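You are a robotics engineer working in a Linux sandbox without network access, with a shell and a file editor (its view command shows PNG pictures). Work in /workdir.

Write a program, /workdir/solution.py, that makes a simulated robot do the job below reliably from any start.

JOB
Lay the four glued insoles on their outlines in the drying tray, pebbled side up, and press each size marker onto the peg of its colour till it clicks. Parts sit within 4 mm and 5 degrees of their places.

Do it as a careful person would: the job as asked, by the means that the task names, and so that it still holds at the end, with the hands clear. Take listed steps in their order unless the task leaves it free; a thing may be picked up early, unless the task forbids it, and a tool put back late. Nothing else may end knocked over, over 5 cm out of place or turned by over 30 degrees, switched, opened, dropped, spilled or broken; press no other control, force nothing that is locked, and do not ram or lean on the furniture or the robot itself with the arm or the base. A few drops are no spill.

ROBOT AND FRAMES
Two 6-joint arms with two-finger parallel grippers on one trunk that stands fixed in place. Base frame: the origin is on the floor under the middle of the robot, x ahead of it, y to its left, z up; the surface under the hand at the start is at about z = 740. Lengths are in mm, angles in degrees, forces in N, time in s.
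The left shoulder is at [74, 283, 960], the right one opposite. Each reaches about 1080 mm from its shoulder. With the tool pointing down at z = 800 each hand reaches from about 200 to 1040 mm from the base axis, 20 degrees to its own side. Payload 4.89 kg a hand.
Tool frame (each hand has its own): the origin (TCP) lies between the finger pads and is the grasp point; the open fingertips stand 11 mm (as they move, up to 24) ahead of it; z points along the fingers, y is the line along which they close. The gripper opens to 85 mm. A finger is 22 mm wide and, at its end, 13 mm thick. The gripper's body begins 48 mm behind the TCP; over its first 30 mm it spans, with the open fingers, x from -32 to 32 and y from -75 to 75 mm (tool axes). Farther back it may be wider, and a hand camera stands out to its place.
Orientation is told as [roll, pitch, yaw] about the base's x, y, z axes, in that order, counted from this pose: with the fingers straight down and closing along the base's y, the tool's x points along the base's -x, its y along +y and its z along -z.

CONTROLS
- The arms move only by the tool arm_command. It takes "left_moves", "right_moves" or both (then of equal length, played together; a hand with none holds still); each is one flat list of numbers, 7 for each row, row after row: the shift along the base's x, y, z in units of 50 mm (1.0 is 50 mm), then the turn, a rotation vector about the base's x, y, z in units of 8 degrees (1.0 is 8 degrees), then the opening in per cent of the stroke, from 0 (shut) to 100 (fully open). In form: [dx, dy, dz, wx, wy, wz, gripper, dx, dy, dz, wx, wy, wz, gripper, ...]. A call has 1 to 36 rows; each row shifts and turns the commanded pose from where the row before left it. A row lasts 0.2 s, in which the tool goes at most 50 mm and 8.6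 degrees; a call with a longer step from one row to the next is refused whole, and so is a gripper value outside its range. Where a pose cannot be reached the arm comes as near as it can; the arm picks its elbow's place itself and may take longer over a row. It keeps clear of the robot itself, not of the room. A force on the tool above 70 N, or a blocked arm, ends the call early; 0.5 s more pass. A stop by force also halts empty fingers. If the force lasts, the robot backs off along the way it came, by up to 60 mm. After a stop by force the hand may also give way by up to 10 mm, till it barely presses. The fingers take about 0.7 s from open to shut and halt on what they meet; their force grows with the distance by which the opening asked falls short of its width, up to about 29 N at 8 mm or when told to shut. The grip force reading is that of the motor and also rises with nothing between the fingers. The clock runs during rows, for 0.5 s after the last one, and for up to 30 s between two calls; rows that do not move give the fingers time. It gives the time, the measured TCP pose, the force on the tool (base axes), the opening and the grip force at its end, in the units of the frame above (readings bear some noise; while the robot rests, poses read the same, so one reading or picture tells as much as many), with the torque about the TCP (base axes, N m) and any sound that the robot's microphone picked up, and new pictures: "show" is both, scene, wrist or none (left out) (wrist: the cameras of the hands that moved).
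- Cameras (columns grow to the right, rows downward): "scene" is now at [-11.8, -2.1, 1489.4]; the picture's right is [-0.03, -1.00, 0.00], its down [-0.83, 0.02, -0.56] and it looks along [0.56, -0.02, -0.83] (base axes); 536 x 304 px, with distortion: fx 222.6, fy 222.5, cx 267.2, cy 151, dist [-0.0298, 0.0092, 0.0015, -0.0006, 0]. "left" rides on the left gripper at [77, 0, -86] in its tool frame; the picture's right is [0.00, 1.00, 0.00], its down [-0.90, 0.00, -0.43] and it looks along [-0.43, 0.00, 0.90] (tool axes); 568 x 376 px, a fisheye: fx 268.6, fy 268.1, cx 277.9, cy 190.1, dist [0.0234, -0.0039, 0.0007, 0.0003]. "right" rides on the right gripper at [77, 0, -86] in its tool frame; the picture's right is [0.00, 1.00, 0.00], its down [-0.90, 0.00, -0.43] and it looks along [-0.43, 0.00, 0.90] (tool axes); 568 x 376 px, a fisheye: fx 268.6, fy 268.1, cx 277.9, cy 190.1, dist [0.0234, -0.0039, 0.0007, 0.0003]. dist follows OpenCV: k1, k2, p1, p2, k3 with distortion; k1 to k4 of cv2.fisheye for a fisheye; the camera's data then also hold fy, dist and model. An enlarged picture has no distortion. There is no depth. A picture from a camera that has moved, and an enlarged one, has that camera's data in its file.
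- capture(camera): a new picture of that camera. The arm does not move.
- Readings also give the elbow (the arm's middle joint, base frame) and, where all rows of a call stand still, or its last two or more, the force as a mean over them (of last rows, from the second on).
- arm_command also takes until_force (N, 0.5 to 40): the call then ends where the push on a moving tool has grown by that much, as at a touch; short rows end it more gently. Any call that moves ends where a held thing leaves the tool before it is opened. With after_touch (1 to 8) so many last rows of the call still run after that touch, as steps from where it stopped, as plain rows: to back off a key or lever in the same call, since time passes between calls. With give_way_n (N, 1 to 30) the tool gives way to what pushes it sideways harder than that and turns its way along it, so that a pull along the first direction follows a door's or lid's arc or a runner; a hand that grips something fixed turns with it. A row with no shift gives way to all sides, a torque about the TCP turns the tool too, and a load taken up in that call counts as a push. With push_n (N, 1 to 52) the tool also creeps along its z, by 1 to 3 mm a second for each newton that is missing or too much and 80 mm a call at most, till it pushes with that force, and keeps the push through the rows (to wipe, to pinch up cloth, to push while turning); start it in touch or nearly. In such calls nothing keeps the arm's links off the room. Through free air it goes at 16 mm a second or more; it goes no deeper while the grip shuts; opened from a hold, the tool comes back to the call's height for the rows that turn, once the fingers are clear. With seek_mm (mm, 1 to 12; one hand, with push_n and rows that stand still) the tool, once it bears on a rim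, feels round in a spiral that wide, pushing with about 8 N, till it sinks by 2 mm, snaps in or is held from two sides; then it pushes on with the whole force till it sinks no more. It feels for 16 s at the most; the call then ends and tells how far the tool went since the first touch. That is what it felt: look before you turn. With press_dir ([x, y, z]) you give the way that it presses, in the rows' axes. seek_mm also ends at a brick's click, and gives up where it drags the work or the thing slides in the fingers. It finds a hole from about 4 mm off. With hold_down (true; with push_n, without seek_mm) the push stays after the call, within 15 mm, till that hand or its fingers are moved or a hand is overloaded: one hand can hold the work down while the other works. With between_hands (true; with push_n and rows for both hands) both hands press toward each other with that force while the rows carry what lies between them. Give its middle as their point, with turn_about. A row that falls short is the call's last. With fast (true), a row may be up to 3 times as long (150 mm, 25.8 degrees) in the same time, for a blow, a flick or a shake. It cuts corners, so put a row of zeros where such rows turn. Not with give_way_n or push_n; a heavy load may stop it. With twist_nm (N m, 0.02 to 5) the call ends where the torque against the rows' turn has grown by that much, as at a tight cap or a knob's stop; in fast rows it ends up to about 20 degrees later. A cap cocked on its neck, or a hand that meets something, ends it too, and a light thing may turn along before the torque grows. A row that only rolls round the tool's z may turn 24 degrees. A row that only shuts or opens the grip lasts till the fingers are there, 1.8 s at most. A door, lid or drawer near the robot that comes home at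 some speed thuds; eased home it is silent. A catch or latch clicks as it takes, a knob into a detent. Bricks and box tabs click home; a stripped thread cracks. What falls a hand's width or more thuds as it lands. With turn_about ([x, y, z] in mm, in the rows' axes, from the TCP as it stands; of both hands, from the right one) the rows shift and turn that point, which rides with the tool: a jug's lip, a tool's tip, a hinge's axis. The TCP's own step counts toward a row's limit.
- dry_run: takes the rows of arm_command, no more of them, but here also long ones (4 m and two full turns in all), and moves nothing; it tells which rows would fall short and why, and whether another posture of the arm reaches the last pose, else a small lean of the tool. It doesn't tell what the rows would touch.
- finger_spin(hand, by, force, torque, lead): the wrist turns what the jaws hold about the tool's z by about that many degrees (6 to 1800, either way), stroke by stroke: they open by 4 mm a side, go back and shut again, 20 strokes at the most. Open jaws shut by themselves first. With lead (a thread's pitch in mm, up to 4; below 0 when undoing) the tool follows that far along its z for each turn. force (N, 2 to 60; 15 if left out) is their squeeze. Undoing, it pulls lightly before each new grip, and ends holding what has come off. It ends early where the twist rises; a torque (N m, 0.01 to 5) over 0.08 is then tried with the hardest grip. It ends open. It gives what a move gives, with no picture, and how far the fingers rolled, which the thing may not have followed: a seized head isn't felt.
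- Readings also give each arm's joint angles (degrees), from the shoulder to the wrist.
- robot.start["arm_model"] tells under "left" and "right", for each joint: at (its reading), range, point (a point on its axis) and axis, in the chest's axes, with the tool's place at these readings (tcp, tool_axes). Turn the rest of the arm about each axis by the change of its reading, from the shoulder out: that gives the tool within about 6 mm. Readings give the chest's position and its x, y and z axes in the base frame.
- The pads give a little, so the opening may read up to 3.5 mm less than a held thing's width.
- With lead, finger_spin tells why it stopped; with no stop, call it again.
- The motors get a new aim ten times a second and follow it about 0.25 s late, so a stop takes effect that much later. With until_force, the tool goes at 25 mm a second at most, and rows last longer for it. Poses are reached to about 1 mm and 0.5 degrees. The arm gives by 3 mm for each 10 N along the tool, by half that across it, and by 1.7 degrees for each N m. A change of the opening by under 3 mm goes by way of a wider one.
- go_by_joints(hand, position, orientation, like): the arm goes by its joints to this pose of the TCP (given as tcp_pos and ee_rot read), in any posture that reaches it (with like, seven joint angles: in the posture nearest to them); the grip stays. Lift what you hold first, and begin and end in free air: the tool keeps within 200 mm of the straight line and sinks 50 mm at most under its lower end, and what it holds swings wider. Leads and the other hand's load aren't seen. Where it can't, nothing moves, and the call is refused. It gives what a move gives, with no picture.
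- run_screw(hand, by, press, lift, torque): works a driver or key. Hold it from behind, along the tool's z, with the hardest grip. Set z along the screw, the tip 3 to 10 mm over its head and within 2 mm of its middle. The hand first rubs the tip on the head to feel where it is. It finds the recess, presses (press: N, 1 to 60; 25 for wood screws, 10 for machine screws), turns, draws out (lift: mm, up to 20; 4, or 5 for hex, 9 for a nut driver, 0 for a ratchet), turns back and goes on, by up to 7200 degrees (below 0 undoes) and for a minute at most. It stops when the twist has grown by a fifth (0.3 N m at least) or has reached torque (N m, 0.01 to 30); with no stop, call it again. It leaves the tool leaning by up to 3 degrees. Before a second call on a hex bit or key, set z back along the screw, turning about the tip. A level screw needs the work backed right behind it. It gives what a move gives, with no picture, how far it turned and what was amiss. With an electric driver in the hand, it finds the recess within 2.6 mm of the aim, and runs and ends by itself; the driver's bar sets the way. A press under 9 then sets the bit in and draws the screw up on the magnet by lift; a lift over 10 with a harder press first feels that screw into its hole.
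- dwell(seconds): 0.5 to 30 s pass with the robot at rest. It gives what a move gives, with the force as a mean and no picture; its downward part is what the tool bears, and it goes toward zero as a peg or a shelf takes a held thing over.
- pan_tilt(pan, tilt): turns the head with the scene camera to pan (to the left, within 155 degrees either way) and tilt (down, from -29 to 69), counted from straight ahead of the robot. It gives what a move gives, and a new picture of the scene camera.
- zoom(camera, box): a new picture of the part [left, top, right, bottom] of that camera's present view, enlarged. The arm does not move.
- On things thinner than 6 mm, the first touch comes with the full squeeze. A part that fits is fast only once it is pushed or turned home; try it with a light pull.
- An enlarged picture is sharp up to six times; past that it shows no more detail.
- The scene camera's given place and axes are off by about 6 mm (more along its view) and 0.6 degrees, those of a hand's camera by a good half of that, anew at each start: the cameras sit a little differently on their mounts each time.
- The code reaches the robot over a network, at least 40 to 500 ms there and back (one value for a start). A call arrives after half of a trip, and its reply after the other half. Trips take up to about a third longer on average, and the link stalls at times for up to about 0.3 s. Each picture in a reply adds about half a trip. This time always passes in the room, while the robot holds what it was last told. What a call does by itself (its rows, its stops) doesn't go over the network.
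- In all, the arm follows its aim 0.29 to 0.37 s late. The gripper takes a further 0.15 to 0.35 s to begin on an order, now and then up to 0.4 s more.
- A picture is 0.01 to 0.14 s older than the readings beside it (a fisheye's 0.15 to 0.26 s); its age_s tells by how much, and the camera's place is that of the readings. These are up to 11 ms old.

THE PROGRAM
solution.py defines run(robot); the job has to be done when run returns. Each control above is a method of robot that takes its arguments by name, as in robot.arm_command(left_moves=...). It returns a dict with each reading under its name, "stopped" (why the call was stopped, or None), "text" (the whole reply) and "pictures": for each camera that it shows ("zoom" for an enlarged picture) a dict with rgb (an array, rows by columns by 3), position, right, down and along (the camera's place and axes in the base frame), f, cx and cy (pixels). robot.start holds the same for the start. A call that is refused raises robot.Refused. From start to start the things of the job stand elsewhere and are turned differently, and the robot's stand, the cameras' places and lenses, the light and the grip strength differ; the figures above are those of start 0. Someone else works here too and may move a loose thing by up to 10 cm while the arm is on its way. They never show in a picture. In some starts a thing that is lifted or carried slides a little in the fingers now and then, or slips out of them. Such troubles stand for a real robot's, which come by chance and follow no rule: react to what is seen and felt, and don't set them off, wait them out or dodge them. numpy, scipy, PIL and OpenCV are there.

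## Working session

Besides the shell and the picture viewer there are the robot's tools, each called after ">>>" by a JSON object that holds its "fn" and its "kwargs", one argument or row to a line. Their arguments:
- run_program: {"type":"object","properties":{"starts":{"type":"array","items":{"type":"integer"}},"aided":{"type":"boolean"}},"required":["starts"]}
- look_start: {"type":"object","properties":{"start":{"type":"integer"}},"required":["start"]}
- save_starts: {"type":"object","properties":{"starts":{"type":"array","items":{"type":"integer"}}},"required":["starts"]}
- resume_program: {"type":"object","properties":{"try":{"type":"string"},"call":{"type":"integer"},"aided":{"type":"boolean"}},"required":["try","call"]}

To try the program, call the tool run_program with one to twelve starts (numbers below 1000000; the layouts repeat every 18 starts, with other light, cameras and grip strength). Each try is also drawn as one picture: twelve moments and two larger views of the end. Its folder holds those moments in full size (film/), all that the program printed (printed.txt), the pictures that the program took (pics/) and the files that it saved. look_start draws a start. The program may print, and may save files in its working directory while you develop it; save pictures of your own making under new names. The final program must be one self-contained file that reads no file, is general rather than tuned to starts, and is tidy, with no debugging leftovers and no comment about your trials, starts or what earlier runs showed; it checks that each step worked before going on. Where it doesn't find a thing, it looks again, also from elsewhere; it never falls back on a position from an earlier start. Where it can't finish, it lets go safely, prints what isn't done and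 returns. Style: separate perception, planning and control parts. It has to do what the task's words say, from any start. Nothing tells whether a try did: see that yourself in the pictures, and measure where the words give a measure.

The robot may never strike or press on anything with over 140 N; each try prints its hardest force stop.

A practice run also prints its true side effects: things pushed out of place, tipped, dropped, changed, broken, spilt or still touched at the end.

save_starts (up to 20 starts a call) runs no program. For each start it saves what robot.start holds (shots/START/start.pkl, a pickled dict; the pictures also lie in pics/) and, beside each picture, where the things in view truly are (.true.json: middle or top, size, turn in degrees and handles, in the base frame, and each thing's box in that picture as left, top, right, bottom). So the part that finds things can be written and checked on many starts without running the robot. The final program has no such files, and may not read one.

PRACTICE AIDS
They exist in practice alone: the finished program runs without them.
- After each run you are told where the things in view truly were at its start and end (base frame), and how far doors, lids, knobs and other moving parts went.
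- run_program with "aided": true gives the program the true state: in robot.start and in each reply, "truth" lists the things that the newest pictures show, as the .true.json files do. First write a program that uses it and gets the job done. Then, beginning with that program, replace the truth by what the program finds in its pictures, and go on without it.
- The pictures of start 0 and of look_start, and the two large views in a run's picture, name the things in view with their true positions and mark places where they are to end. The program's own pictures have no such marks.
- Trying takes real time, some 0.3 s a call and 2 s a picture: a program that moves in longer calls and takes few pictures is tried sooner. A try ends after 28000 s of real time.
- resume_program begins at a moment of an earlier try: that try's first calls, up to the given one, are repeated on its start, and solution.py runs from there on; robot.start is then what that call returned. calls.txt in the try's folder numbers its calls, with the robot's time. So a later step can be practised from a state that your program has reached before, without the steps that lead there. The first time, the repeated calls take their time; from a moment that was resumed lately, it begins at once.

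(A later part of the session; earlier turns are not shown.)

```bash
cd /workdir; sed -n 420,860p solution.py
```

```text
def best_peaks(scores, yaws, apart):
    """The peaks (yaw, row, column) of a stack of scores, the highest first, each at a place of its own."""
    while True:
        turn, row, column = np.unravel_index(np.argmax(scores), scores.shape)
        yield yaws[turn], row, column
        alike = np.abs(wrapped(yaws - yaws[turn])) < 15
        scores[alike, max(row - apart, 0):row + apart + 1, max(column - apart, 0):column + apart + 1] = -np.inf


def match_pattern(view, pattern, centre, span, yaws, cell):
    """The best level pose for a pattern within span of a centre."""
    half = int(norm(pattern[0].polygons[0], axis=1).max() / cell) + 1
    steps, points = level_grid(centre, span, half, cell)
    labels = {height: view.labels(points + height * Z) for height in {region.height for region in pattern}}
    votes = [region.votes(labels[region.height]) for region in pattern]
    scores = np.array([sum(cv2.matchTemplate(vote, mask, cv2.TM_CCORR)
                           for vote, mask in zip(votes, region_masks(pattern, yaw, cell, half))) for yaw in yaws])
    turn, row, column = np.unravel_index(np.argmax(scores), scores.shape)
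    window = np.s_[row:row + 2 * half + 1, column:column + 2 * half + 1]
    seen = np.concatenate([vote[window][mask > 0] != 0
                           for vote, mask in zip(votes, region_masks(pattern, yaws[turn], cell, half))])
    pose = frame(centre + lifted(((row, column) - steps) * cell), yaws[turn] * Z)
    return Match(pose, scores.max() / max(seen.sum(), 1), seen.mean())


def match_near(view, pattern, guess):
    """A pattern's pose, where it is known to within a finger's width."""
    rough = match_pattern(view, pattern, origin(guess), 21, heading(guess) + np.arange(-4, 4.1, 2), 3.0).pose
    return match_pattern(view, pattern, origin(rough), 4.5, heading(rough) + np.arange(-1.5, 1.6, 0.5), 1.5)


def match_round(view, pattern, guess):
    """A pattern's pose, where someone may have pushed it aside."""
    yaws = heading(guess) + np.arange(-48, 49, 4)
    return match_near(view, pattern, match_pattern(view, pattern, origin(guess), 130, yaws, 6.0).pose)


def match_anywhere(view, pattern, centre, span):
    return match_near(view, pattern, match_pattern(view, pattern, centre, span, np.arange(0, 360, 4), 6.0).pose)


# ---- Tray and board ----------------------------------------------------------------------------------

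@lru_cache
def tray_dots():
    """The dots of the tray's floor that stand well clear of everything else."""
    dots = grid(np.arange(-16, 17), np.arange(-11, 12)).reshape(-1, 2) * TRAY_DOT_PITCH
    keep_off = [insole.outline(5) + insole.place for insole in INSOLES]
    keep_off += [circle(PEG_DISC_RADIUS + 4, peg) for peg in PEGS.values()]
    keep_off += [circle(8, pin) for insole in INSOLES for pin in insole.pins()]
    keep_off += [rectangle(TRAY_HALF[0], 7, (0, y)) for y in TRAY_RAILS]
    return np.array([dot for dot in dots
                     if all(cv2.pointPolygonTest(np.float32(area), tuple(dot), False) < 0 for area in keep_off)])


def spot_dots(view, tray):
    """Pair the floor's dots with the dark spots seen next to where they should be: (dots, pixels)."""
    corner = -np.array(TRAY_HALF)
    rgb, seen = view.sample(mapped(tray, lifted(grid(*[np.arange(-half, half + 1) for half in TRAY_HALF]))))
    light = lightness(rgb)
    darkness = ndimage.gaussian_filter(light, 3.2) - ndimage.gaussian_filter(light, 1.3)
    smooth = cv2.GaussianBlur(rgb, (0, 0), 1.5)
    on_floor = ndimage.binary_erosion(seen & (norm(view.chroma(smooth), axis=-1) < 0.2), iterations=3)
    dots, spots = [], []
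    for dot in tray_dots():
        low = (dot - corner).astype(int) - 5
        window = darkness[low[0]:low[0] + 11, low[1]:low[1] + 11]
        peak = np.array(np.unravel_index(np.argmax(window), window.shape))
        row, column = low + peak
        if peak.min() == 0 or peak.max() == 10 or window.max() < 0.03 or not on_floor[row, column]:
            continue
        d = darkness[row - 1:row + 2, column - 1:column + 2]
        cross = (d[2, 2] + d[0, 0] - d[2, 0] - d[0, 2]) / 4
        bend = np.array([[d[2, 1] + d[0, 1] - 2 * d[1, 1], cross], [cross, d[1, 2] + d[1, 0] - 2 * d[1, 1]]])
        sharpest, flattest = np.linalg.eigvalsh(bend)
        if flattest < 0.4 * sharpest:
            dots.append(dot)
            spots.append(corner + (row, column) - np.linalg.solve(bend, [d[2, 1] - d[0, 1], d[1, 2] - d[1, 0]]) / 2)
    return lifted(np.reshape(dots, (-1, 2))), view.project(mapped(tray, lifted(np.reshape(spots, (-1, 2)))))


@dataclass
class TraySighting:
    view: View
    dots: np.ndarray
    pixels: np.ndarray

    def misfit(self, tray, camera=None):
        return (self.view.project(mapped(tray, self.dots), camera) - self.pixels).ravel()

    def level_pose(self, guess):
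        return refined(guess, self.misfit, (50, 50, 0, 0, 0, 10), 0.3)


def sight_dots(view, rough):
    """Lock on to the floor's dots, from the middle of those in sight outward: (apparent pose, sighting), or None."""
    pose = rough
    for radius in (80, 160, 500, 500):
        dots, pixels = spot_dots(view, pose)
        if len(dots) < 25:
            return None
        distance = norm(dots - np.median(dots, axis=0), axis=1)
        inner = distance <= max(radius, np.sort(distance)[20])
        pose = refined(pose, TraySighting(view, dots[inner], pixels[inner]).misfit, (5, 5, 4, 0.5, 0.5, 1), 0.4)
    errors = norm(TraySighting(view, dots, pixels).misfit(pose).reshape(-1, 2), axis=1)
    good = errors < 0.7
    return (pose, TraySighting(view, dots[good], pixels[good])) if good.sum() >= max(25, 0.6 * len(dots)) else None


def agreement(view, pattern, pose):
    return match_pattern(view, pattern, origin(pose), 0, [heading(pose)], 2.5).agreement


def lock_on_tray(view, pattern, rough, last):
    """The tray's exact pose and its sighting, or None. The dots fix it but for whole steps, which the colours tell."""
    starts = [rough @ frame(lifted(step) * TRAY_DOT_PITCH) for step in product((0, 0.5), repeat=2)]
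    pose, sighting = next(filter(None, (sight_dots(view, start) for start in starts)), (None, None))
    steps = lifted(list(product((0, -1, 1), repeat=2))) * TRAY_DOT_PITCH
    for _ in range(3 if sighting else 0):
        level = sighting.level_pose(frame((*origin(pose)[:2], rough[2, 3]), heading(pose) * Z))
        scores = [agreement(view, pattern, pose @ frame(step)) for step in steps]
        lead = -0.02 if is_near(level, last, 3.5, 1) else 0.03
        if scores[0] > max(max(scores[1:]) + lead, 0.45):
            return level, sighting
        step = steps[np.argmax(scores)]
        pose, sighting = pose @ frame(step), replace(sighting, dots=sighting.dots - step)
    return None


def find_tray(view, laid, last):
    """Look for the tray where it was, then near there, then all round; gives its pose and sighting, or None."""
    pattern = tray_pattern(laid)
    for search in (None, match_near, match_round):
        rough = search(view, pattern, last).pose if search else last
        found = lock_on_tray(view, pattern, rough, last) if agreement(view, pattern, rough) > 0.42 else None
        if found:
            return found
    return None


def find_board(view, last):
    for search in (match_near, match_round):
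        match = search(view, BOARD_PATTERN, last)
        if match.agreement > 0.75 and match.in_sight > 0.35:
            return match.pose
    return None


def floor_cast(view, tray):
    """A camera's colour cast, read off the tray's grey floor."""
    rgb, seen = view.sample(mapped(tray, lifted(tray_dots()))[None])
    chroma = view.chroma(rgb[seen & (rgb.max(-1) > 45)])
    grey = np.zeros(2)
    for radius in (0.28, 0.18):
        near = chroma[norm(chroma - grey, axis=1) < radius]
        grey = np.median(near, axis=0) if len(near) > 15 else grey
    return view.cast + grey


def find_tray_and_board(view, laid, centre, span):
    """Rough poses of both anywhere in a view, which takes on the colour cast of the tray's floor; or None."""
    for view.cast in (view.cast, COOL_CAST, WARM_CAST):
        tray = match_anywhere(view, tray_pattern(laid), centre + TRAY_FLOOR * Z, span)
        if tray.agreement > 0.45:
            view.cast = floor_cast(view, tray.pose)
            board = match_anywhere(view, BOARD_PATTERN, centre + BOARD_THICKNESS * Z, span)
            if board.agreement > 0.5:
                return tray.pose, board.pose
    return None


def solve_mount(sightings, tray):
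    """How a hand camera sits on its mount, from sightings of the resting tray: (mount, tray, misfit)."""
    def poses(values):
        return frame(values[:3], values[3:6]), tray @ frame(values[6:9], values[9] * Z)

    def residuals(values):
        mount, pose = poses(values)
        return [s.misfit(pose, s.view.stated @ mount) for s in sightings]

    slack = np.array([10, 10, 10, 1, 1, 1, 100, 100, 0.001, 100])
    values = least_squares(lambda v: np.concatenate(residuals(v) + [v / slack]),
                           np.zeros(10), loss="soft_l1", f_scale=0.5).x
    return *poses(values), max(np.median(np.abs(errors)) for errors in residuals(values))


# ---- Insoles -----------------------------------------------------------------------------------------

@dataclass
class InsoleFit:
    pose: np.ndarray
    support: float


def blueness(view, rgb):
    """How blue colours are. An insole is the lightest thing round it, so what is burnt out counts as blue."""
    chroma = view.chroma(rgb)
    blue = chroma[..., 1] - chroma[..., 0]
    burnt = np.clip((rgb[..., 1:].mean(-1) - 228) / 24, 0, 1)
    return np.clip(blue + burnt * np.maximum(0.3 - blue, 0), -0.3, 0.36)


def edge_offsets(view, points, normals, reach, on_blue):
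    """Where the edge lies along each normal: (offsets, whether it was found, whether it is in sight).

    The edge is where blue ends; or, on blue, where a light rim gives way to the shade on another insole.
    """
    step = 0.25
    offsets = np.arange(-reach - 2, reach + 2 + step / 2, step)
    rgb, seen = view.sample(points[:, None] + normals[:, None] * offsets[:, None])
    blue = ndimage.gaussian_filter1d(blueness(view, rgb), 2, axis=1)
    profile = ndimage.gaussian_filter(lightness(rgb), (1.2, 2), mode=("wrap", "nearest")) if on_blue else blue
    fall, drop = -np.gradient(profile, axis=1)[:, 7:-7], profile[:, :-14] - profile[:, 14:]
    usable = seen[:, :-14] & seen[:, 7:-7] & seen[:, 14:]
    is_edge = (blue[:, :-14] > 0.17) & ((blue[:, 14:] >= 0.2) == on_blue) & (drop > 0.13)
    strength = np.where(usable & is_edge, fall, 0)
    best = np.argmax(strength * np.exp(-0.5 * (offsets[7:-7] / reach) ** 2), axis=1)
    weights = np.maximum(fall, 0) * (np.abs(np.arange(fall.shape[1]) - best[:, None]) <= 4) + 1e-9
    found = strength[np.arange(len(best)), best] > 0.005
    return weights @ offsets[7:-7] / weights.sum(1), found, usable[:, usable.shape[1] // 2]


def edge_misfit(view, insole, pose, reach):
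    """Find the insole's edge near a pose: (how far another pose misses each edge point, the points in sight)."""
    contour, outward = insole.contour()
    normals = lifted(outward) @ pose[:3, :3].T
    side_in_sight = ((mapped(inverse(pose), origin(view.pose))[:2] - contour) * outward).sum(1) > 0
    outer = lifted(contour, np.where(side_in_sight, 0.0, INSOLE_EDGE_HEIGHT))
    rim = lifted(contour, INSOLE_EDGE_HEIGHT)
    outer_offsets, on_outer, in_sight = edge_offsets(view, mapped(pose, outer), normals, reach, False)
    rim_offsets, on_rim, _ = edge_offsets(view, mapped(pose, rim), normals, reach, True)
    found, local = on_outer | on_rim, np.where(on_outer[:, None], outer, rim)
    points = mapped(pose, local)
    pixels = view.project(points + normals * np.where(on_outer, outer_offsets, rim_offsets)[:, None])[found]
    along = view.project(points + np.cross(pose[:3, 2], normals)) - view.project(points)
    across = (unit(along[:, ::-1] * (1, -1)) * (view.pixel_size(points) * np.where(on_outer, 1, 0.6))[:, None])[found]
    return (lambda other: ((view.project(mapped(other, local[found])) - pixels) * across).sum(1)), in_sight.sum()


def fit_insole(views, insole, guess, slack, reaches=(8, 4, 2.5, 2)):
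    """Fit the insole's edge to one or more views. Support is the share of its visible edge that fits."""
    pose = guess
    for reach in reaches:
        misfits, visible = zip(*[edge_misfit(view, insole, pose, reach) for view in views])
        pose = refined(guess, lambda p: np.concatenate([misfit(p) for misfit in misfits]), slack, max(reach / 4, 0.5))
    support = min((np.abs(misfit(pose)) < 0.9).sum() / max(total, 50) for misfit, total in zip(misfits, visible))
    return InsoleFit(pose, min(support, 1.0))


LYING_SLACK = (15, 15, 6, 3, 5, 8)
FLAT_SLACK = (5, 5, 0, 0, 0, 4)
PINCHED_SLACK = (1.5, 3, 0, 0, 0, 2)
SLIPPED_SLACK = (1.5, 8, 4, 8, 1.5, 4)


def lying_insole(views, insole, guess, levels):
    """An insole's pose from views from two sides; one that lies level at a known height is put there."""
    free = fit_insole(views, insole, guess, LYING_SLACK)
    level = min(levels, key=lambda z: abs(z - free.pose[2, 3]))
    if tilt(free.pose) > 4 or abs(level - free.pose[2, 3]) > 2.5:
        return free
    flat = fit_insole(views, insole, frame((*origin(free.pose)[:2], level), heading(free.pose) * Z), FLAT_SLACK, (3, 2))
    return flat if flat.support > free.support - 0.15 else free


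def held_insole(view, insole, expected):
    """The pose of an insole in the fingers, where it may have slid."""
    firm = fit_insole([view], insole, expected, PINCHED_SLACK)
    if firm.support > 0.93 and is_near(firm.pose, expected, 1.5, 1):
        return firm
    slipped = fit_insole([view], insole, expected, SLIPPED_SLACK, (12, 8, 4, 2.5, 2))
    return slipped if slipped.support > firm.support - 0.02 else firm


def insole_candidates(view, insole, centre, span, wanted):
    """Level poses within span of a centre at which the insole's outline best follows the edges in a view."""
    cell, yaws = 3.0, np.arange(0, 360, 4)
    half = int(norm(insole.outline(), axis=1).max() / cell) + 2
    steps, points = level_grid(centre, span, half, cell)
    rgb, seen = view.sample(points)
    blue = np.clip((blueness(view, rgb) - 0.08) / 0.15, 0, 1)
    slopes = [[ndimage.gaussian_filter(image, 0.9, order) for order in ((1, 0), (0, 1))]
              for image in (blue, lightness(rgb))]
    inward = np.array(slopes[0]) + 2 * np.array(slopes[1]) * ndimage.minimum_filter(blue, 3)
    inward = np.float32(inward / np.maximum(norm(inward, axis=0), 0.12) * ndimage.minimum_filter(seen, 3))

    def score(yaw):
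        contour, outward = [mapped(frame(turn=yaw * Z), lifted(part))[:, :2] for part in insole.contour(288)]
        templates = np.zeros((2, 2 * half + 1, 2 * half + 1), np.float32)
        templates[(slice(None), *np.round(contour / cell + half).astype(int).T)] = -outward.T
        return sum(cv2.matchTemplate(image, template, cv2.TM_CCORR) for image, template in zip(inward, templates))

    peaks = best_peaks(np.array([score(yaw) for yaw in yaws]), yaws, int(12 / cell))
    return [frame(centre + lifted((np.array(index) - steps) * cell), yaw * Z) for yaw, *index in islice(peaks, wanted)]


def can_rest(pose, table_z):
    """Whether an insole can lie like this: it may lean far to one side, but hardly along its length."""
    return -6 < pose[2, 3] - table_z < 37 and tilt(pose) < 48 and abs(pose[2, 1]) < 0.25


def find_insole(view, insole, centre, span, table_z):
    """Search an area for one insole by its size and handedness; gives the best fit, or None."""
    fits = [fit_insole([view], insole, shifted(pose, -INSOLE_EDGE_HEIGHT * Z), LYING_SLACK)
            for pose in insole_candidates(view, insole, np.array([*centre[:2], table_z + 29]), span, 4)]
    return max((fit for fit in fits if can_rest(fit.pose, table_z)), key=lambda fit: fit.support, default=None)


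def is_seated(insole, pose, tray):
    relative = inverse(insole.seat(tray)) @ pose
    highest = mapped(relative, lifted(insole.outline()))[:, 2].max()
    return norm(relative[:2, 3]) < 3 and abs(heading(relative)) < 3 and highest < 4


# ---- Markers -----------------------------------------------------------------------------------------

def without_prints(view, colour, tray, laid):
    """A view that leaves out the tray's own patches of a colour, but not the insoles laid over them."""
    patches = [circle(PEG_DISC_RADIUS + 1.5, PEGS[colour])]
    patches += [insole.outline(2.5) + insole.place for insole in INSOLES if insole.colour == colour]
    plain = np.ones_like(view.clear)
    for patch in patches:
        fill(plain, view.cells(mapped(tray, lifted(patch))), 0)
    for insole in laid:
        fill(plain, view.cells(mapped(insole.seat(tray), lifted(insole.outline(-3), INSOLE_EDGE_HEIGHT))), 1)
    view = copy(view)
    view.clear = view.clear * plain
    return view


def marker_spots(view, colour, centre, span):
    """Marker-sized patches of a colour within span of a centre, the likeliest first."""
    cell = 2.0
    points = lifted(grid(*[np.arange(-half - 40, half + 41, cell) for half in np.broadcast_to(span, 2)])) + centre
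    patch = np.float32(view.labels(points) == LABEL[colour])
    radius = norm(grid(*[np.arange(-17, 18) * cell] * 2), axis=-1)
    core, ring = [cv2.filter2D(patch, -1, np.float32(mask / mask.sum()))
                  for mask in (radius <= 14, (radius >= 26) & (radius <= 34))]
    score = ndimage.gaussian_filter(core - 1.5 * ring, 1)
    peaks = (score == ndimage.maximum_filter(score, 11)) & (score > 0.3)
    return list(points[peaks][np.argsort(-score[peaks])])


SILHOUETTE_WAYS = circle(1, corners=32)
CLEAR_OF_FINGERS = np.abs(SILHOUETTE_WAYS[:, 1]) > 0.8
TUMBLED_SLACK = (40, 40, 40, 60, 60, 0)


class MarkerSighting:
    """A marker's silhouette in an enlarged picture, as its extent in many directions.

    Where the silhouette is cut by a part of the picture that is left out, the marker may reach farther.
    """

    def __init__(self, view, colour, near):
        self.view = view
        self.scale = view.pixel_size(near)
        labels = view.classify(cv2.GaussianBlur(view.rgb, (0, 0), 1.2))
        solid = cv2.morphologyEx(np.uint8(labels == LABEL[colour]), cv2.MORPH_CLOSE, self._disc(1.0))
        solid = np.uint8(ndimage.binary_fill_holes(solid))
        # The marker's own glow tints the edges next to it, so thin spurs are cut off.
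        solid &= cv2.dilate(cv2.morphologyEx(solid, cv2.MORPH_OPEN, self._disc(3.0)), self._disc(0.8)) & view.clear
        total, pieces, stats, middles = cv2.connectedComponentsWithStats(solid)
        sized = [i for i in range(1, total) if 130 < stats[i, cv2.CC_STAT_AREA] * self.scale ** 2 < 4000]
        self.found = bool(sized)
        if self.found:
            piece = min(sized, key=lambda i: norm(middles[i] - view.project(near)))
            hull = cv2.convexHull(np.argwhere(pieces == piece)[:, ::-1].astype(np.float32))[:, 0]
            reaches = hull @ SILHOUETTE_WAYS.T
            columns, rows = hull[reaches.argmax(0)].astype(int).T
            self.extent, self.cut = reaches.max(0), cv2.erode(view.clear, self._disc(1.5))[rows, columns] == 0

    def _disc(self, radius):
        return cv2.getStructuringElement(cv2.MORPH_ELLIPSE, (2 * int(radius / self.scale) + 1,) * 2)

    def misfit(self, pose, shape=MARKER_RIMS):
        beyond = ((self.view.project(mapped(pose, shape)) @ SILHOUETTE_WAYS.T).max(0) - self.extent) * self.scale
        return np.where(self.cut, np.minimum(beyond, 0), beyond)

    def error(self, pose):
        """How badly a pose fits. Shade may take a side off the silhouette, but little can be added to it."""
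        misfit = self.misfit(pose)
        return max(np.median(np.abs(misfit)), -np.percentile(misfit, 20))

    def facing(self, pose):
        """How squarely the camera sees the pose's upper end (above zero) or its lower end (below)."""
        return unit(origin(self.view.pose) - origin(pose)) @ pose[:3, 2]

    def shows_number(self, pose):
        """Whether the end in sight bears widely spread ink, rather than the small round socket."""
        cell = 0.25
        face = grid(*[np.arange(-10, 10.1, cell)] * 2)
        rgb, _ = self.view.sample(mapped(pose, lifted(face, np.sign(self.facing(pose)) * MARKER_HALF_HEIGHT)))
        chroma, radius = self.view.chroma(cv2.GaussianBlur(rgb, (0, 0), 1)), norm(face, axis=-1)
        body = np.median(chroma[(radius > 8) & (radius < 10)], axis=0)
        ink = face[(chroma @ body < 0.5 * body @ body) & (radius < 9)]
        return len(ink) * cell ** 2 > 30 and np.median(norm(ink - np.median(ink, axis=0), axis=1)) > 4


def marker_misfit(sightings, pose):
    return np.concatenate([sighting.misfit(pose) for sighting in sightings])


def fit_marker(sightings, guess, slack):
    """A marker's pose near a guess, and its mean error."""
    pose = refined(guess, lambda p: marker_misfit(sightings, p), slack, 0.4)
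    return pose, np.mean([sighting.error(pose) for sighting in sightings])


def marker_axis(sightings, near):
    """A marker's pose from views from several sides, however it lies, but with either end up."""
    centred = origin(refined(frame(near), lambda p: marker_misfit(sightings, p), (40, 40, 40, 0, 0, 0), 5.0))
    leans = [(0, 0, 0)] + [angle * way for angle in (45, 90) for way in lifted(circle(1, corners=6))]
    fits = [fit_marker(sightings, frame(centred, lean), TUMBLED_SLACK)[0] for lean in leans]
    return min(fits, key=lambda pose: np.log1p(np.square(marker_misfit(sightings, pose) / 0.8)).sum())


def resolve_marker(sightings, pose):
    """A marker's pose with z toward its number and y level, and its error. Square views of an end count most."""
    if sum(each.facing(pose) ** 3 * (3 if each.shows_number(pose) else -1) for each in sightings) < 0:
        pose = pose @ frame(turn=180 * X)
    pose, error = fit_marker(sightings, pose, TUMBLED_SLACK)
    for flip in (0, 180):
        if abs(tilt(pose) - flip) < 7:
            return fit_marker(sightings, frame(origin(pose), flip * Y), (5, 5, 5, 0, 0, 0))
    level = unit(np.cross(Z, pose[:3, 2]))
    return frame_of_axes(origin(pose), np.cross(level, pose[:3, 2]), level, pose[:3, 2]), error


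def resting_marker(sighting, pose):
    """A marker's pose from one view, if it still rests about where and as it did; else None."""
    if not sighting.found:
        return None
    offset = shifted(pose, -origin(pose))
    pose = refined(frame(origin(pose)), lambda p: sighting.misfit(p @ offset), (3, 3, 0.3, 0, 0, 0), 0.4) @ offset
    return pose if sighting.error(pose) < 1.5 else None


def held_marker(sighting, tool, held):
    """A marker's pose in the tool's frame, where it may have slid between the pads; None if it has slid far."""
```

```bash
cd /workdir; sed -n 860,1330p solution.py
```

```text
    """A marker's pose in the tool's frame, where it may have slid between the pads; None if it has slid far."""
    middle, offset = tool @ frame(origin(held)), shifted(held, -origin(held))

    def misfit(pose):
        return sighting.misfit(pose @ offset)[CLEAR_OF_FINGERS]

    overhang = -misfit(middle).min() if sighting.found else 0
    if overhang < 1.2:
        return held
    if overhang > 5:
        return None
    return inverse(tool) @ refined(middle, misfit, (3, 0, 3, 0, 5, 0), 0.4) @ offset


def shows_mounted(view, marker, tray):
    """Whether an enlarged picture shows a marker down on the disc round its peg."""
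    seat = marker.seat(tray)
    shape = np.vstack([MARKER_RIMS, lifted(circle(PEG_DISC_RADIUS), -PEG_SEAT - MARKER_HALF_HEIGHT)])
    sighting = MarkerSighting(view, marker.colour, origin(seat))
    return sighting.found and np.percentile(np.abs(sighting.misfit(seat, shape)), 80) < 1.8


# ======================================================================================================
# Planning
# ======================================================================================================

def prism_round(points, top):
    return lifted(cv2.convexHull(np.float32(points[:, :2]))[:, 0], top)


@dataclass
class Workplace:
    """Where everything was last seen, which parts are in their places, and where the fingers found no hold."""
    table_z: float = NOMINAL_TABLE_Z
    tray: np.ndarray = None
    board: np.ndarray = None
    loose: dict = field(default_factory=dict)
    done: set = field(default_factory=set)
    clicked: set = field(default_factory=set)
    shunned: list = field(default_factory=list)

    def pose_of(self, part):
        return part.seat(self.tray) if part in self.done else self.loose.get(part)

    def laid(self):
        return [insole for insole in INSOLES if insole in self.done]

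    def work_order(self):
        """The insoles, then the markers: first the one for the farther peg, so that neither passes over the other."""
        return [*INSOLES, *sorted(MARKERS, key=lambda marker: -norm(origin(marker.seat(self.tray) - self.board)))]

    def board_spots(self):
        """Free points between the board's rails, from where a marker cannot roll off the table; nearest first."""
        spots = [spot for spot in mapped(self.board, np.outer(range(-150, 151, 75), X))
                 if all(norm(spot - origin(pose)) > 45 for pose in self.loose.values())]
        return sorted(spots, key=lambda spot: norm(spot - origin(self.tray)))

    def move_board(self, board):
        """Take a new pose for the board; the loose parts keep their places beside it."""
        if self.board is not None:
            board = board @ frame(turn=180 * Z * (abs(wrapped(heading(board) - heading(self.board))) > 90))
            self.loose = {part: board @ inverse(self.board) @ pose for part, pose in self.loose.items()}
        self.board = board

    def orient_board(self):
        """The board's outline is the same from both ends; the insoles on it tell which end is which."""
        toes = sum(self.loose[insole][:3, 1] @ self.board[:3, 1] for insole in INSOLES if insole in self.loose)
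        self.board = self.board @ frame(turn=180 * Z * (toes < 0))

    def insole_levels(self, point):
        """The heights at which an insole can lie level: on rails, on pins, on the table or on another insole."""
        if (np.abs(mapped(inverse(self.tray), point)[:2]) < TRAY_HALF).all():
            return self.tray[2, 3] + np.array([TRAY_RAIL_TOP, TRAY_PIN_TOP])
        return [self.table_z, *(self.board[2, 3] + BOARD_RAIL_TOP + np.array([0, INSOLE_HEIGHT]))]

    def shun(self, tool, opening):
        """Keep later grasps from reaching as deep as the fingertips do at a pose."""
        for finger in finger_points(opening):
            tip = mapped(tool, finger[finger[:, 2] > tip_reach(opening) - 1])
            self.shunned.append(prism_round(tip, tip[:, 2].min() + 1))

    def prisms(self, without):
        """Everything on the table but one part, each as the corners of its top."""
        half_x, half_y = TRAY_HALF
        tray = [(rectangle(*TRAY_HALF), 0)]
        tray += [(rectangle(half_x, 2, (0, side * (half_y - 2))), TRAY_RIM_TOP - TRAY_FLOOR) for side in (1, -1)]
        tray += [(rectangle(2, half_y, (side * (half_x - 2), 0)), TRAY_RIM_TOP - TRAY_FLOOR) for side in (1, -1)]
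        tray += [(rectangle(half_x, 2, (0, y)), TRAY_RAIL_TOP) for y in TRAY_RAILS]
        tray += [(circle(2.5, pin), TRAY_PIN_TOP) for insole in INSOLES for pin in insole.pins()]
        tray += [(circle(5, peg), PEG_TOP) for peg in PEGS.values()]
        board = [(rectangle(*BOARD_HALF), 0)]
        board += [(rectangle(BOARD_HALF[0], 5, (0, y)), BOARD_RAIL_TOP) for y in BOARD_RAILS]
        board += [(circle(4, dowel), BOARD_RAIL_TOP) for dowel in BOARD_DOWELS]
        for pose, shapes in ((self.tray, tray), (self.board, board)):
            yield from (mapped(pose, lifted(polygon, top)) for polygon, top in shapes)
        for part in INSOLES + MARKERS:
            if part != without and self.pose_of(part) is not None:
                points = mapped(self.pose_of(part), part.body())
                yield prism_round(points, points[:, 2].max() + (0.5 if part in INSOLES else 4))
        yield from self.shunned


class Relief:
    """The height of everything on the table, to tell how much room the hand has."""
    MARGINS = ((5, 0.0), (3, 0.5), (2, 2.0), (1, 5.0))

    def __init__(self, place, without):
        prisms = sorted(place.prisms(without), key=lambda prism: prism[:, 2].max())
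        corners = np.vstack(prisms)[:, :2]
        self.corner = corners.min(0) - 300
        height = np.full((np.ptp(corners, axis=0) + 600).astype(int), place.table_z, np.float32)
        for prism in prisms:
            fill(height, prism[:, :2] - self.corner, prism[:, 2].max())
        # The leaflet stands behind the work, so the hand keeps over a slope there.
        behind = np.arange(len(height)) + self.corner[0] - corners[:, 0].max() - 10
        height = np.maximum(height, np.float32(place.table_z + np.minimum(1.5 * behind, 280))[:, None])
        self.grown = [cv2.dilate(height, cv2.getStructuringElement(cv2.MORPH_ELLIPSE, (2 * margin + 1,) * 2))
                      + margin * 0.75 for margin, _ in self.MARGINS]

    def crowding(self, tool, width, opening):
        """A cost for the hand at a pose with its fingers between two openings; infinite where it would touch."""
        points = mapped(tool, hand_points(round(width), round(opening)))
        last_cell = np.array(self.grown[0].shape) - 1
        rows, columns = np.clip(np.round(points[:, :2] - self.corner), 0, last_cell).astype(int).T
        return next((cost for grown, (_, cost) in zip(self.grown, self.MARGINS)
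                     if (points[:, 2] >= grown[rows, columns]).all()), np.inf)


@lru_cache
def hand_points(width, opening):
    return np.vstack(finger_points(width, 2.5) + finger_points(opening, 2.5) + [HAND_BODY])


# ---- Arms --------------------------------------------------------------------------------------------

def tool_pose(position, yaw, lean=(0, 0, 0)):
    return frame(position, lean) @ frame(turn=yaw * Z) @ FINGERS_DOWN


def lean_and_yaw(tool):
    axis = np.cross(-Z, tool[:3, 2])
    lean = axis / max(norm(axis), 1e-9) * np.degrees(np.arctan2(norm(axis), -tool[2, 2]))
    return lean, heading(frame(turn=-lean) @ tool @ FINGERS_DOWN)


class Arm:
    """What an arm reaches, and by which way."""
    SIDE_OFFSET, WRIST_LINK, WRIST_TO_TCP = 134.0, 100.0, 242.0
    STRETCH = (178.0, 240.0, 770.0, 803.0)
    OFF_OTHER_SHOULDER = 330.0
    ROLL_LIMIT = 166.0

    def __init__(self, name, start):
        self.name = name
        self.base = np.add(start["chest position"], start["arm_model"][name]["point"][0])
        self.side = np.sign(self.base[1])

    def azimuth(self, point):
        """The direction of the arm's plane when its wrist is over a point."""
        x, y = (point - self.base)[:2]
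        return np.degrees(np.arctan2(y, x) + self.side * np.arcsin(min(self.SIDE_OFFSET / np.hypot(x, y), 1)))

    def wrist(self, tool):
        return origin(tool) - self.WRIST_TO_TCP * tool[:3, 2]

    def strain(self, tool):
        """A cost for how near a pose is to the arm's limits; infinite beyond them."""
        wrist, angle = self.wrist(tool), np.radians(self.azimuth(self.wrist(tool)))
        across = np.array([-np.sin(angle), np.cos(angle), 0])
        link = unit(np.cross(tool[:3, 2], across))
        forearm_end = wrist - self.WRIST_LINK * link
        stretch = norm(np.cross(forearm_end - self.base, across))
        roll = abs(np.degrees(np.arctan2(tool[:3, 1] @ link, tool[:3, 1] @ np.cross(link, tool[:3, 2]))))
        cramped = norm((wrist - self.base)[:2]) < self.SIDE_OFFSET + 25 or forearm_end[2] < NOMINAL_TABLE_Z + 120
        crossed = norm((wrist - self.base * (1, -1, 1))[:2]) < self.OFF_OTHER_SHOULDER
        if cramped or crossed or roll > self.ROLL_LIMIT:
            return np.inf
        return roll / 360 + np.interp(stretch, self.STRETCH, (3, 0, 0, 3), left=np.inf, right=np.inf)

    def viewpoint(self, target, yaw, distance, lean=(0, 0, 0)):
        """A pose with the fingers aimed at a target from a distance, leaning further where reach needs it."""
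        outward = np.cross(-Z, unit(lifted((target - self.base)[:2])))
        poses = [(abs(extra) / 10, tool_pose(target, yaw, lean + extra * outward) @ frame(-distance * Z))
                 for extra in range(-32, 33, 8)]
        cost, pose = min(((cost + self.strain(pose), pose) for cost, pose in poses), key=lambda pair: pair[0])
        return pose if np.isfinite(cost) else None

    def end_views(self, marker):
        """Yaws and leans that turn the hand's camera toward either end of a marker, the handiest first."""
        def view(way):
            way = unit(way * (1, 1, 0) + 1e-6 * X)
            return np.degrees(np.arctan2(-way[1], -way[0])), 25 * np.cross(Z, way)

        views = [view(side * marker[:3, 2]) for side in (1, -1)]
        return sorted(views, key=lambda each: abs(wrapped(each[0] - self.azimuth(origin(marker)))))

    def unwound(self, tool):
        """The tool's lean, and its yaw counted so that the last joint stays inside its range."""
        (lean, yaw), azimuth = lean_and_yaw(tool), self.azimuth(self.wrist(tool))
        return np.append(lean, azimuth + wrapped(yaw - azimuth))

    def sweep(self, start, end, step, pivot=(0, 0, 0)):
        """Legs of poses, each eased in and out, that carry a point of the tool straight to its new place."""
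        first, last = [np.append(mapped(tool, pivot), self.unwound(tool)) for tool in (start, end)]
        turn = norm((last - first)[3:6]) + abs((last - first)[6])
        rows = 1.5 * max(norm((last - first)[:3]) / step + turn * norm(pivot) / 57 / step, turn / min(8.0, step / 4))
        legs = int(rows // 30) + 1
        times = np.linspace(0, 1, int(rows / legs) + 4)[1:]
        for leg in range(legs):
            values = first + np.outer((leg + times ** 2 * (3 - 2 * times)) / legs, last - first)
            yield [tool_pose(v[:3], v[6], v[3:6]) @ frame(-np.asarray(pivot)) for v in values]

    def rest_pose(self):
        position = self.base + (370, self.side * 210, 90)
        return tool_pose(position, self.azimuth(position))


# ---- Grasps and transfers ----------------------------------------------------------------------------

@dataclass
class Grasp:
    """The tool's pose in a part's frame, the width that it shuts on, and its opening on the way in.

    Play is how much narrower the part may come to sit between the pads.
    """
    tool: np.ndarray
    width: float
    opening: float
    play: float = 5.0


@dataclass
class Transfer:
    """A grasp, the tool's pose for taking the part, and the part's pose at the end."""
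    grasp: Grasp
    pick: np.ndarray
    arm: Arm = None
    goal: np.ndarray = None
    to_seat: bool = True

    @property
    def place(self):
        return self.goal @ self.grasp.tool


PLANS_TO_TRY = 12
RELEASE_GAP = 8.0
MARKER_ON_ITS_SIDE = frame(turn=90 * Y)


def pinch_at(contact, yaw, lean, width, depth):
    """The tool's pose, leaning about the line of closing, with the fingertips a depth beyond a point."""
    return tool_pose(contact, yaw) @ frame(turn=lean * Y) @ frame((depth - tip_reach(width)) * Z)


def waist_pinch(insole, station):
    """How flat pads come to rest on an insole's edges round a station: (width, middle, turn)."""
    def pinch(turn):
        pads = frame((0, station, 0), turn * Z)
        edge = mapped(inverse(pads), lifted(insole.contour(1440)[0]))
        across = edge[np.abs(edge[:, 1]) < FINGER_HALF_WIDTH, 0]
        return np.ptp(across), mapped(pads, (across.max() + across.min()) / 2 * X), turn

    return min(map(pinch, np.arange(-15, 15.1, 0.5)), key=lambda result: result[0])


@lru_cache
def insole_grasps(insole):
    """Grasps with their costs, all by the edges and so clear of the glue."""
    grasps = []
    for station in (-31, -21, -43, -55, -67, -10, -78, 0, -88):
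        width, middle, turn = waist_pinch(insole, station * insole.scale)
        for yaw, lean, depth, gap in product((90, -90), (0, 8, -8, 15, -15), (3, 1.5, 0, -2, -3.5), (16, 8, 5)):
            cost = abs(station + 31) / 12 + (yaw < 0) / 2 + abs(lean) / 10 + (3 - depth) * 0.6 + 32 / gap - 2
            grasps.append((cost, Grasp(pinch_at(middle, yaw + turn, lean, width, depth), width, width + gap)))
    return grasps


def side_grasps(pose):
    """Grasps round a marker with their costs. Unless it stands on an end, the fingers close along its level y."""
    width = 2 * MARKER_RADIUS
    if tilt(pose) < 1:
        choices = product(range(0, 360, 15), (0, 8, -8, 16, -16, 24, -24, 32, -32), (7, 4, 0, -3), (0,), (18, 8))
    elif tilt(pose) > 179:
        choices = product(range(0, 360, 15), (125, 135, 145, -125, -135, -145), (7, 5, 3), (0, -4), (18, 8))
    else:
        choices = product((0, 180), range(-180, 180, 10), (7, 5, 3), (0, 4, -4), (18, 8))
    return [((abs(lean) / 10 if tilt(pose) < 1 else 0) + (7 - depth) * 0.3 + abs(offset) / 10 + (18 - gap) / 5,
             Grasp(pinch_at(offset * Z, yaw, lean, width, depth), width, width + gap))
            for yaw, lean, depth, offset, gap in choices]


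def end_grasps():
    """Grasps by both ends of a lying marker, with their costs."""
    width = 2 * MARKER_HALF_HEIGHT
    return [(abs(lean) / 10 + (7 - depth) * 0.3 + (18 - gap) / 5,
             Grasp(inverse(MARKER_ON_ITS_SIDE) @ pinch_at((0, 0, 0), yaw, lean, width, depth), width, width + gap))
            for yaw, lean, depth, gap in product((90, -90), (0, 15, -15, 30, -30), (7, 4, 1), (18, 8))]


def rescue_grasps(pose):
    """Grasps from any side and off the middle, with their costs, for a marker that has fallen among other things."""
    grasps = []
    for yaw, lean, depth, offset in product(range(0, 360, 15), (0, 15, -15), (7, 4, 2, 0, -3), (0, 4, -4, 8, -8)):
        tool = inverse(pose) @ pinch_at(origin(pose), yaw, lean, 2 * MARKER_RADIUS, depth) @ frame(offset * X)
        x, y, z = mapped(inverse(tool), MARKER_SKIN).T
        on_pads = y[(np.abs(x) < FINGER_HALF_WIDTH - 2) & (z < tip_reach(2 * MARKER_RADIUS) - 2)]
        width = np.ptp(on_pads)
        missed = np.ptp(y) - width
        cost = 3 * missed + (7 - depth) * 0.3 + abs(offset) / 4 + abs(lean) / 15 + (width - 22) / 8
        for gap in (14, 8, 5) if missed < 1.5 else ():
            grasps.append((cost + (14 - gap) / 4, Grasp(tool, width, np.ptp(y) + gap, width - 18)))
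    return grasps


def leaning_cost(tool):
    lean = norm(lean_and_yaw(tool)[0])
    return (lean / 35) ** 2 if lean < 62 else np.inf


def cheapest_first(options, *stages):
    """Complete (cost, option) pairs stage by stage; a stage gives the ways to go on and their added costs."""
    order = count()
    queue = sorted((cost, next(order), 0, option) for cost, option in options)
    while queue:
        cost, _, level, option = heapq.heappop(queue)
        if level == len(stages):
            yield option
            continue
        for extra, successor in stages[level](option):
            if np.isfinite(extra):
                heapq.heappush(queue, (cost + extra, next(order), level + 1, successor))


def varied(plans):
    """The best plans, but no more than two for each arm and lean, since such plans are refused together."""
    kinds = Counter()
    for plan in islice(plans, 400):
        kind = (plan.arm.name, *np.round(lean_and_yaw(plan.place)[0] / 8))
        kinds[kind] += 1
        if kinds[kind] <= 2:
            yield plan


def transfers(arms, relief, pose, grasps, *choose_goal):
    """The ways to take a part from its pose to a goal, the best first. Arms and grasps come with costs."""
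    def pick(grasp):
        tool = pose @ grasp.tool
        yield leaning_cost(tool), Transfer(grasp, tool)

    def room_at_pick(plan):
        yield relief.crowding(plan.pick, plan.grasp.width, plan.grasp.opening), plan

    def choose_arm(plan):
        return ((cost + arm.strain(plan.pick), replace(plan, arm=arm)) for cost, arm in arms)

    def reach_at_place(plan):
        spin = abs(plan.arm.unwound(plan.place)[3] - plan.arm.unwound(plan.pick)[3])
        yield plan.arm.strain(plan.place) + spin / 120, plan

    def room_at_place(plan):
        yield relief.crowding(plan.place, plan.grasp.width, plan.grasp.width + RELEASE_GAP), plan

    plans = cheapest_first(grasps, pick, room_at_pick, choose_arm, *choose_goal, reach_at_place, room_at_place)
    return islice(varied(plans), PLANS_TO_TRY)


def insole_transfers(arms, place, insole):
    def on_outline(plan):
        yield 0, replace(plan, goal=insole.seat(place.tray))

    return transfers(arms, Relief(place, insole), place.loose[insole], insole_grasps(insole), on_outline)


def marker_transfers(arms, place, marker):
    """Ways on to the peg for an upright marker; then ways to set it on the empty board for a new grasp."""
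    def on_peg(plan):
        closing = np.degrees(np.arctan2(plan.grasp.tool[1, 1], plan.grasp.tool[0, 1]))
        for end, askew in product((0, 180), (0, 20, -20)):
            yield abs(askew) / 15, replace(plan, goal=marker.seat(place.tray) @ frame(turn=(end + askew - closing) * Z))

    def tipped(plan):
        """Let go a little tipped, it falls upright; held by its lower end, it is first laid on its side."""
        lean = lean_and_yaw(plan.grasp.tool)[0]
        for tip in (0, 10, 20, 28) if norm(lean) < 105 else (90,):
            goal = frame(turn=-tip * lean / max(norm(lean), 1e-9))
            yield min(tip / 16, 4) ** 2 + leaning_cost(goal @ plan.grasp.tool), replace(plan, goal=goal, to_seat=False)

    def on_board(plan):
        foot = mapped(plan.goal, MARKER_RIMS)[:, 2].min()
        for (rank, spot), yaw in product(enumerate(place.board_spots()), range(0, 360, 45)):
            yield rank / 4, replace(plan, goal=frame(spot - foot * Z, (heading(place.board) + yaw) * Z) @ plan.goal)

    def turned_to(goal):
        return lambda plan: [(0, replace(plan, goal=goal, to_seat=False))]

    pose, relief = place.loose[marker], Relief(place, marker)
    if tilt(pose) < 1:
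        yield from transfers(arms, relief, pose, side_grasps(pose), on_peg)
    yield from transfers(arms, relief, pose, side_grasps(pose), tipped, on_board)
    yield from transfers(arms, relief, pose, end_grasps(), turned_to(MARKER_ON_ITS_SIDE), on_board)
    yield from transfers(arms, relief, pose, rescue_grasps(pose), turned_to(shifted(pose, -origin(pose))), on_board)


def marker_refuge(place, tool, held):
    """The tool's pose at which a held marker, turned as it is now, rests on the board."""
    carried = tool @ held
    foot = np.array([*origin(carried)[:2], mapped(carried, MARKER_RIMS)[:, 2].min()])
    return shifted(tool, place.board_spots()[0] - foot)


def marker_route(place, marker, start):
    """Points from a marker's place to one short of its peg, away from the table's edge and round the glue."""
    route, corners = [], []
    x, y, _ = mapped(inverse(place.board), start)
    if abs(x) < BOARD_HALF[0] and abs(y) > 100:
        route.append(mapped(place.board, (x, np.copysign(100, y), 0)))
    x, y, _ = mapped(inverse(place.tray), route[0] if route else start)
    side = np.copysign(TRAY_HALF[0] + 25, x)
    if abs(x) > TRAY_HALF[0] or y > TRAY_HALF[1]:
        corners = [(side, y), (side, MARKER_LANE)] if y > TRAY_HALF[1] and abs(x) < abs(side) else [(side, MARKER_LANE)]
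    if not corners or side * PEGS[marker.colour][0] < 0:
        corners.append((-8, MARKER_LANE))
    return route + list(mapped(place.tray, lifted(corners)))


# ======================================================================================================
# Control
# ======================================================================================================

# Longest steps of a row, and heights over the table.
FREE_STEP, CARRY_STEP, CLOSE_STEP = 40.0, 24.0, 10.0
TRAVEL_HEIGHT = 100.0
INSOLE_CARRY_HEIGHT = 60.0
MARKER_CARRY_HEIGHT = 54.0
CLICK_FORCE = 14.0
FIRM_FORCES = (18.0, 27.0)
ATTEMPTS = 10
# Turn, distance and sideways lean of the hand.
CALIBRATION_VIEWS = ((135, 150, 0), (65, 110, 20), (0, 90, -20), (-135, 120, 0), (-65, 150, 10))


class Hand:
    """One arm's moves, fingers and camera."""

    def __init__(self, robot, name):
        self.robot, self.name = robot, name
        self.arm = Arm(name, robot.start)
        self.fix = CameraFix()
        self.reading = robot.start
        self.clicked = False
        self.reluctance = 3.0
        self.commanded, self.asked_opening = self.pose, STROKE
        self.lens = View(robot.start["pictures"][name], self.fix)
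        self.camera_in_tool = inverse(self.pose) @ self.lens.stated

    def read(self, key):
        return np.array(self.reading[f"{self.name}_{key}"])

    @property
    def pose(self):
        turn = Rotation.from_euler("xyz", self.read("ee_rot"), degrees=True).as_rotvec(degrees=True)
        return frame(self.read("tcp_pos"), turn) @ FINGERS_DOWN

    def listen(self):
        """Note whether a catch was last heard to snap in or to pop out."""
        heard = str(self.reading.get("heard"))
        snap, pop = max(heard.rfind("snap"), heard.rfind("click")), heard.rfind("pop")
        if snap != pop:
            self.clicked = snap > pop
```

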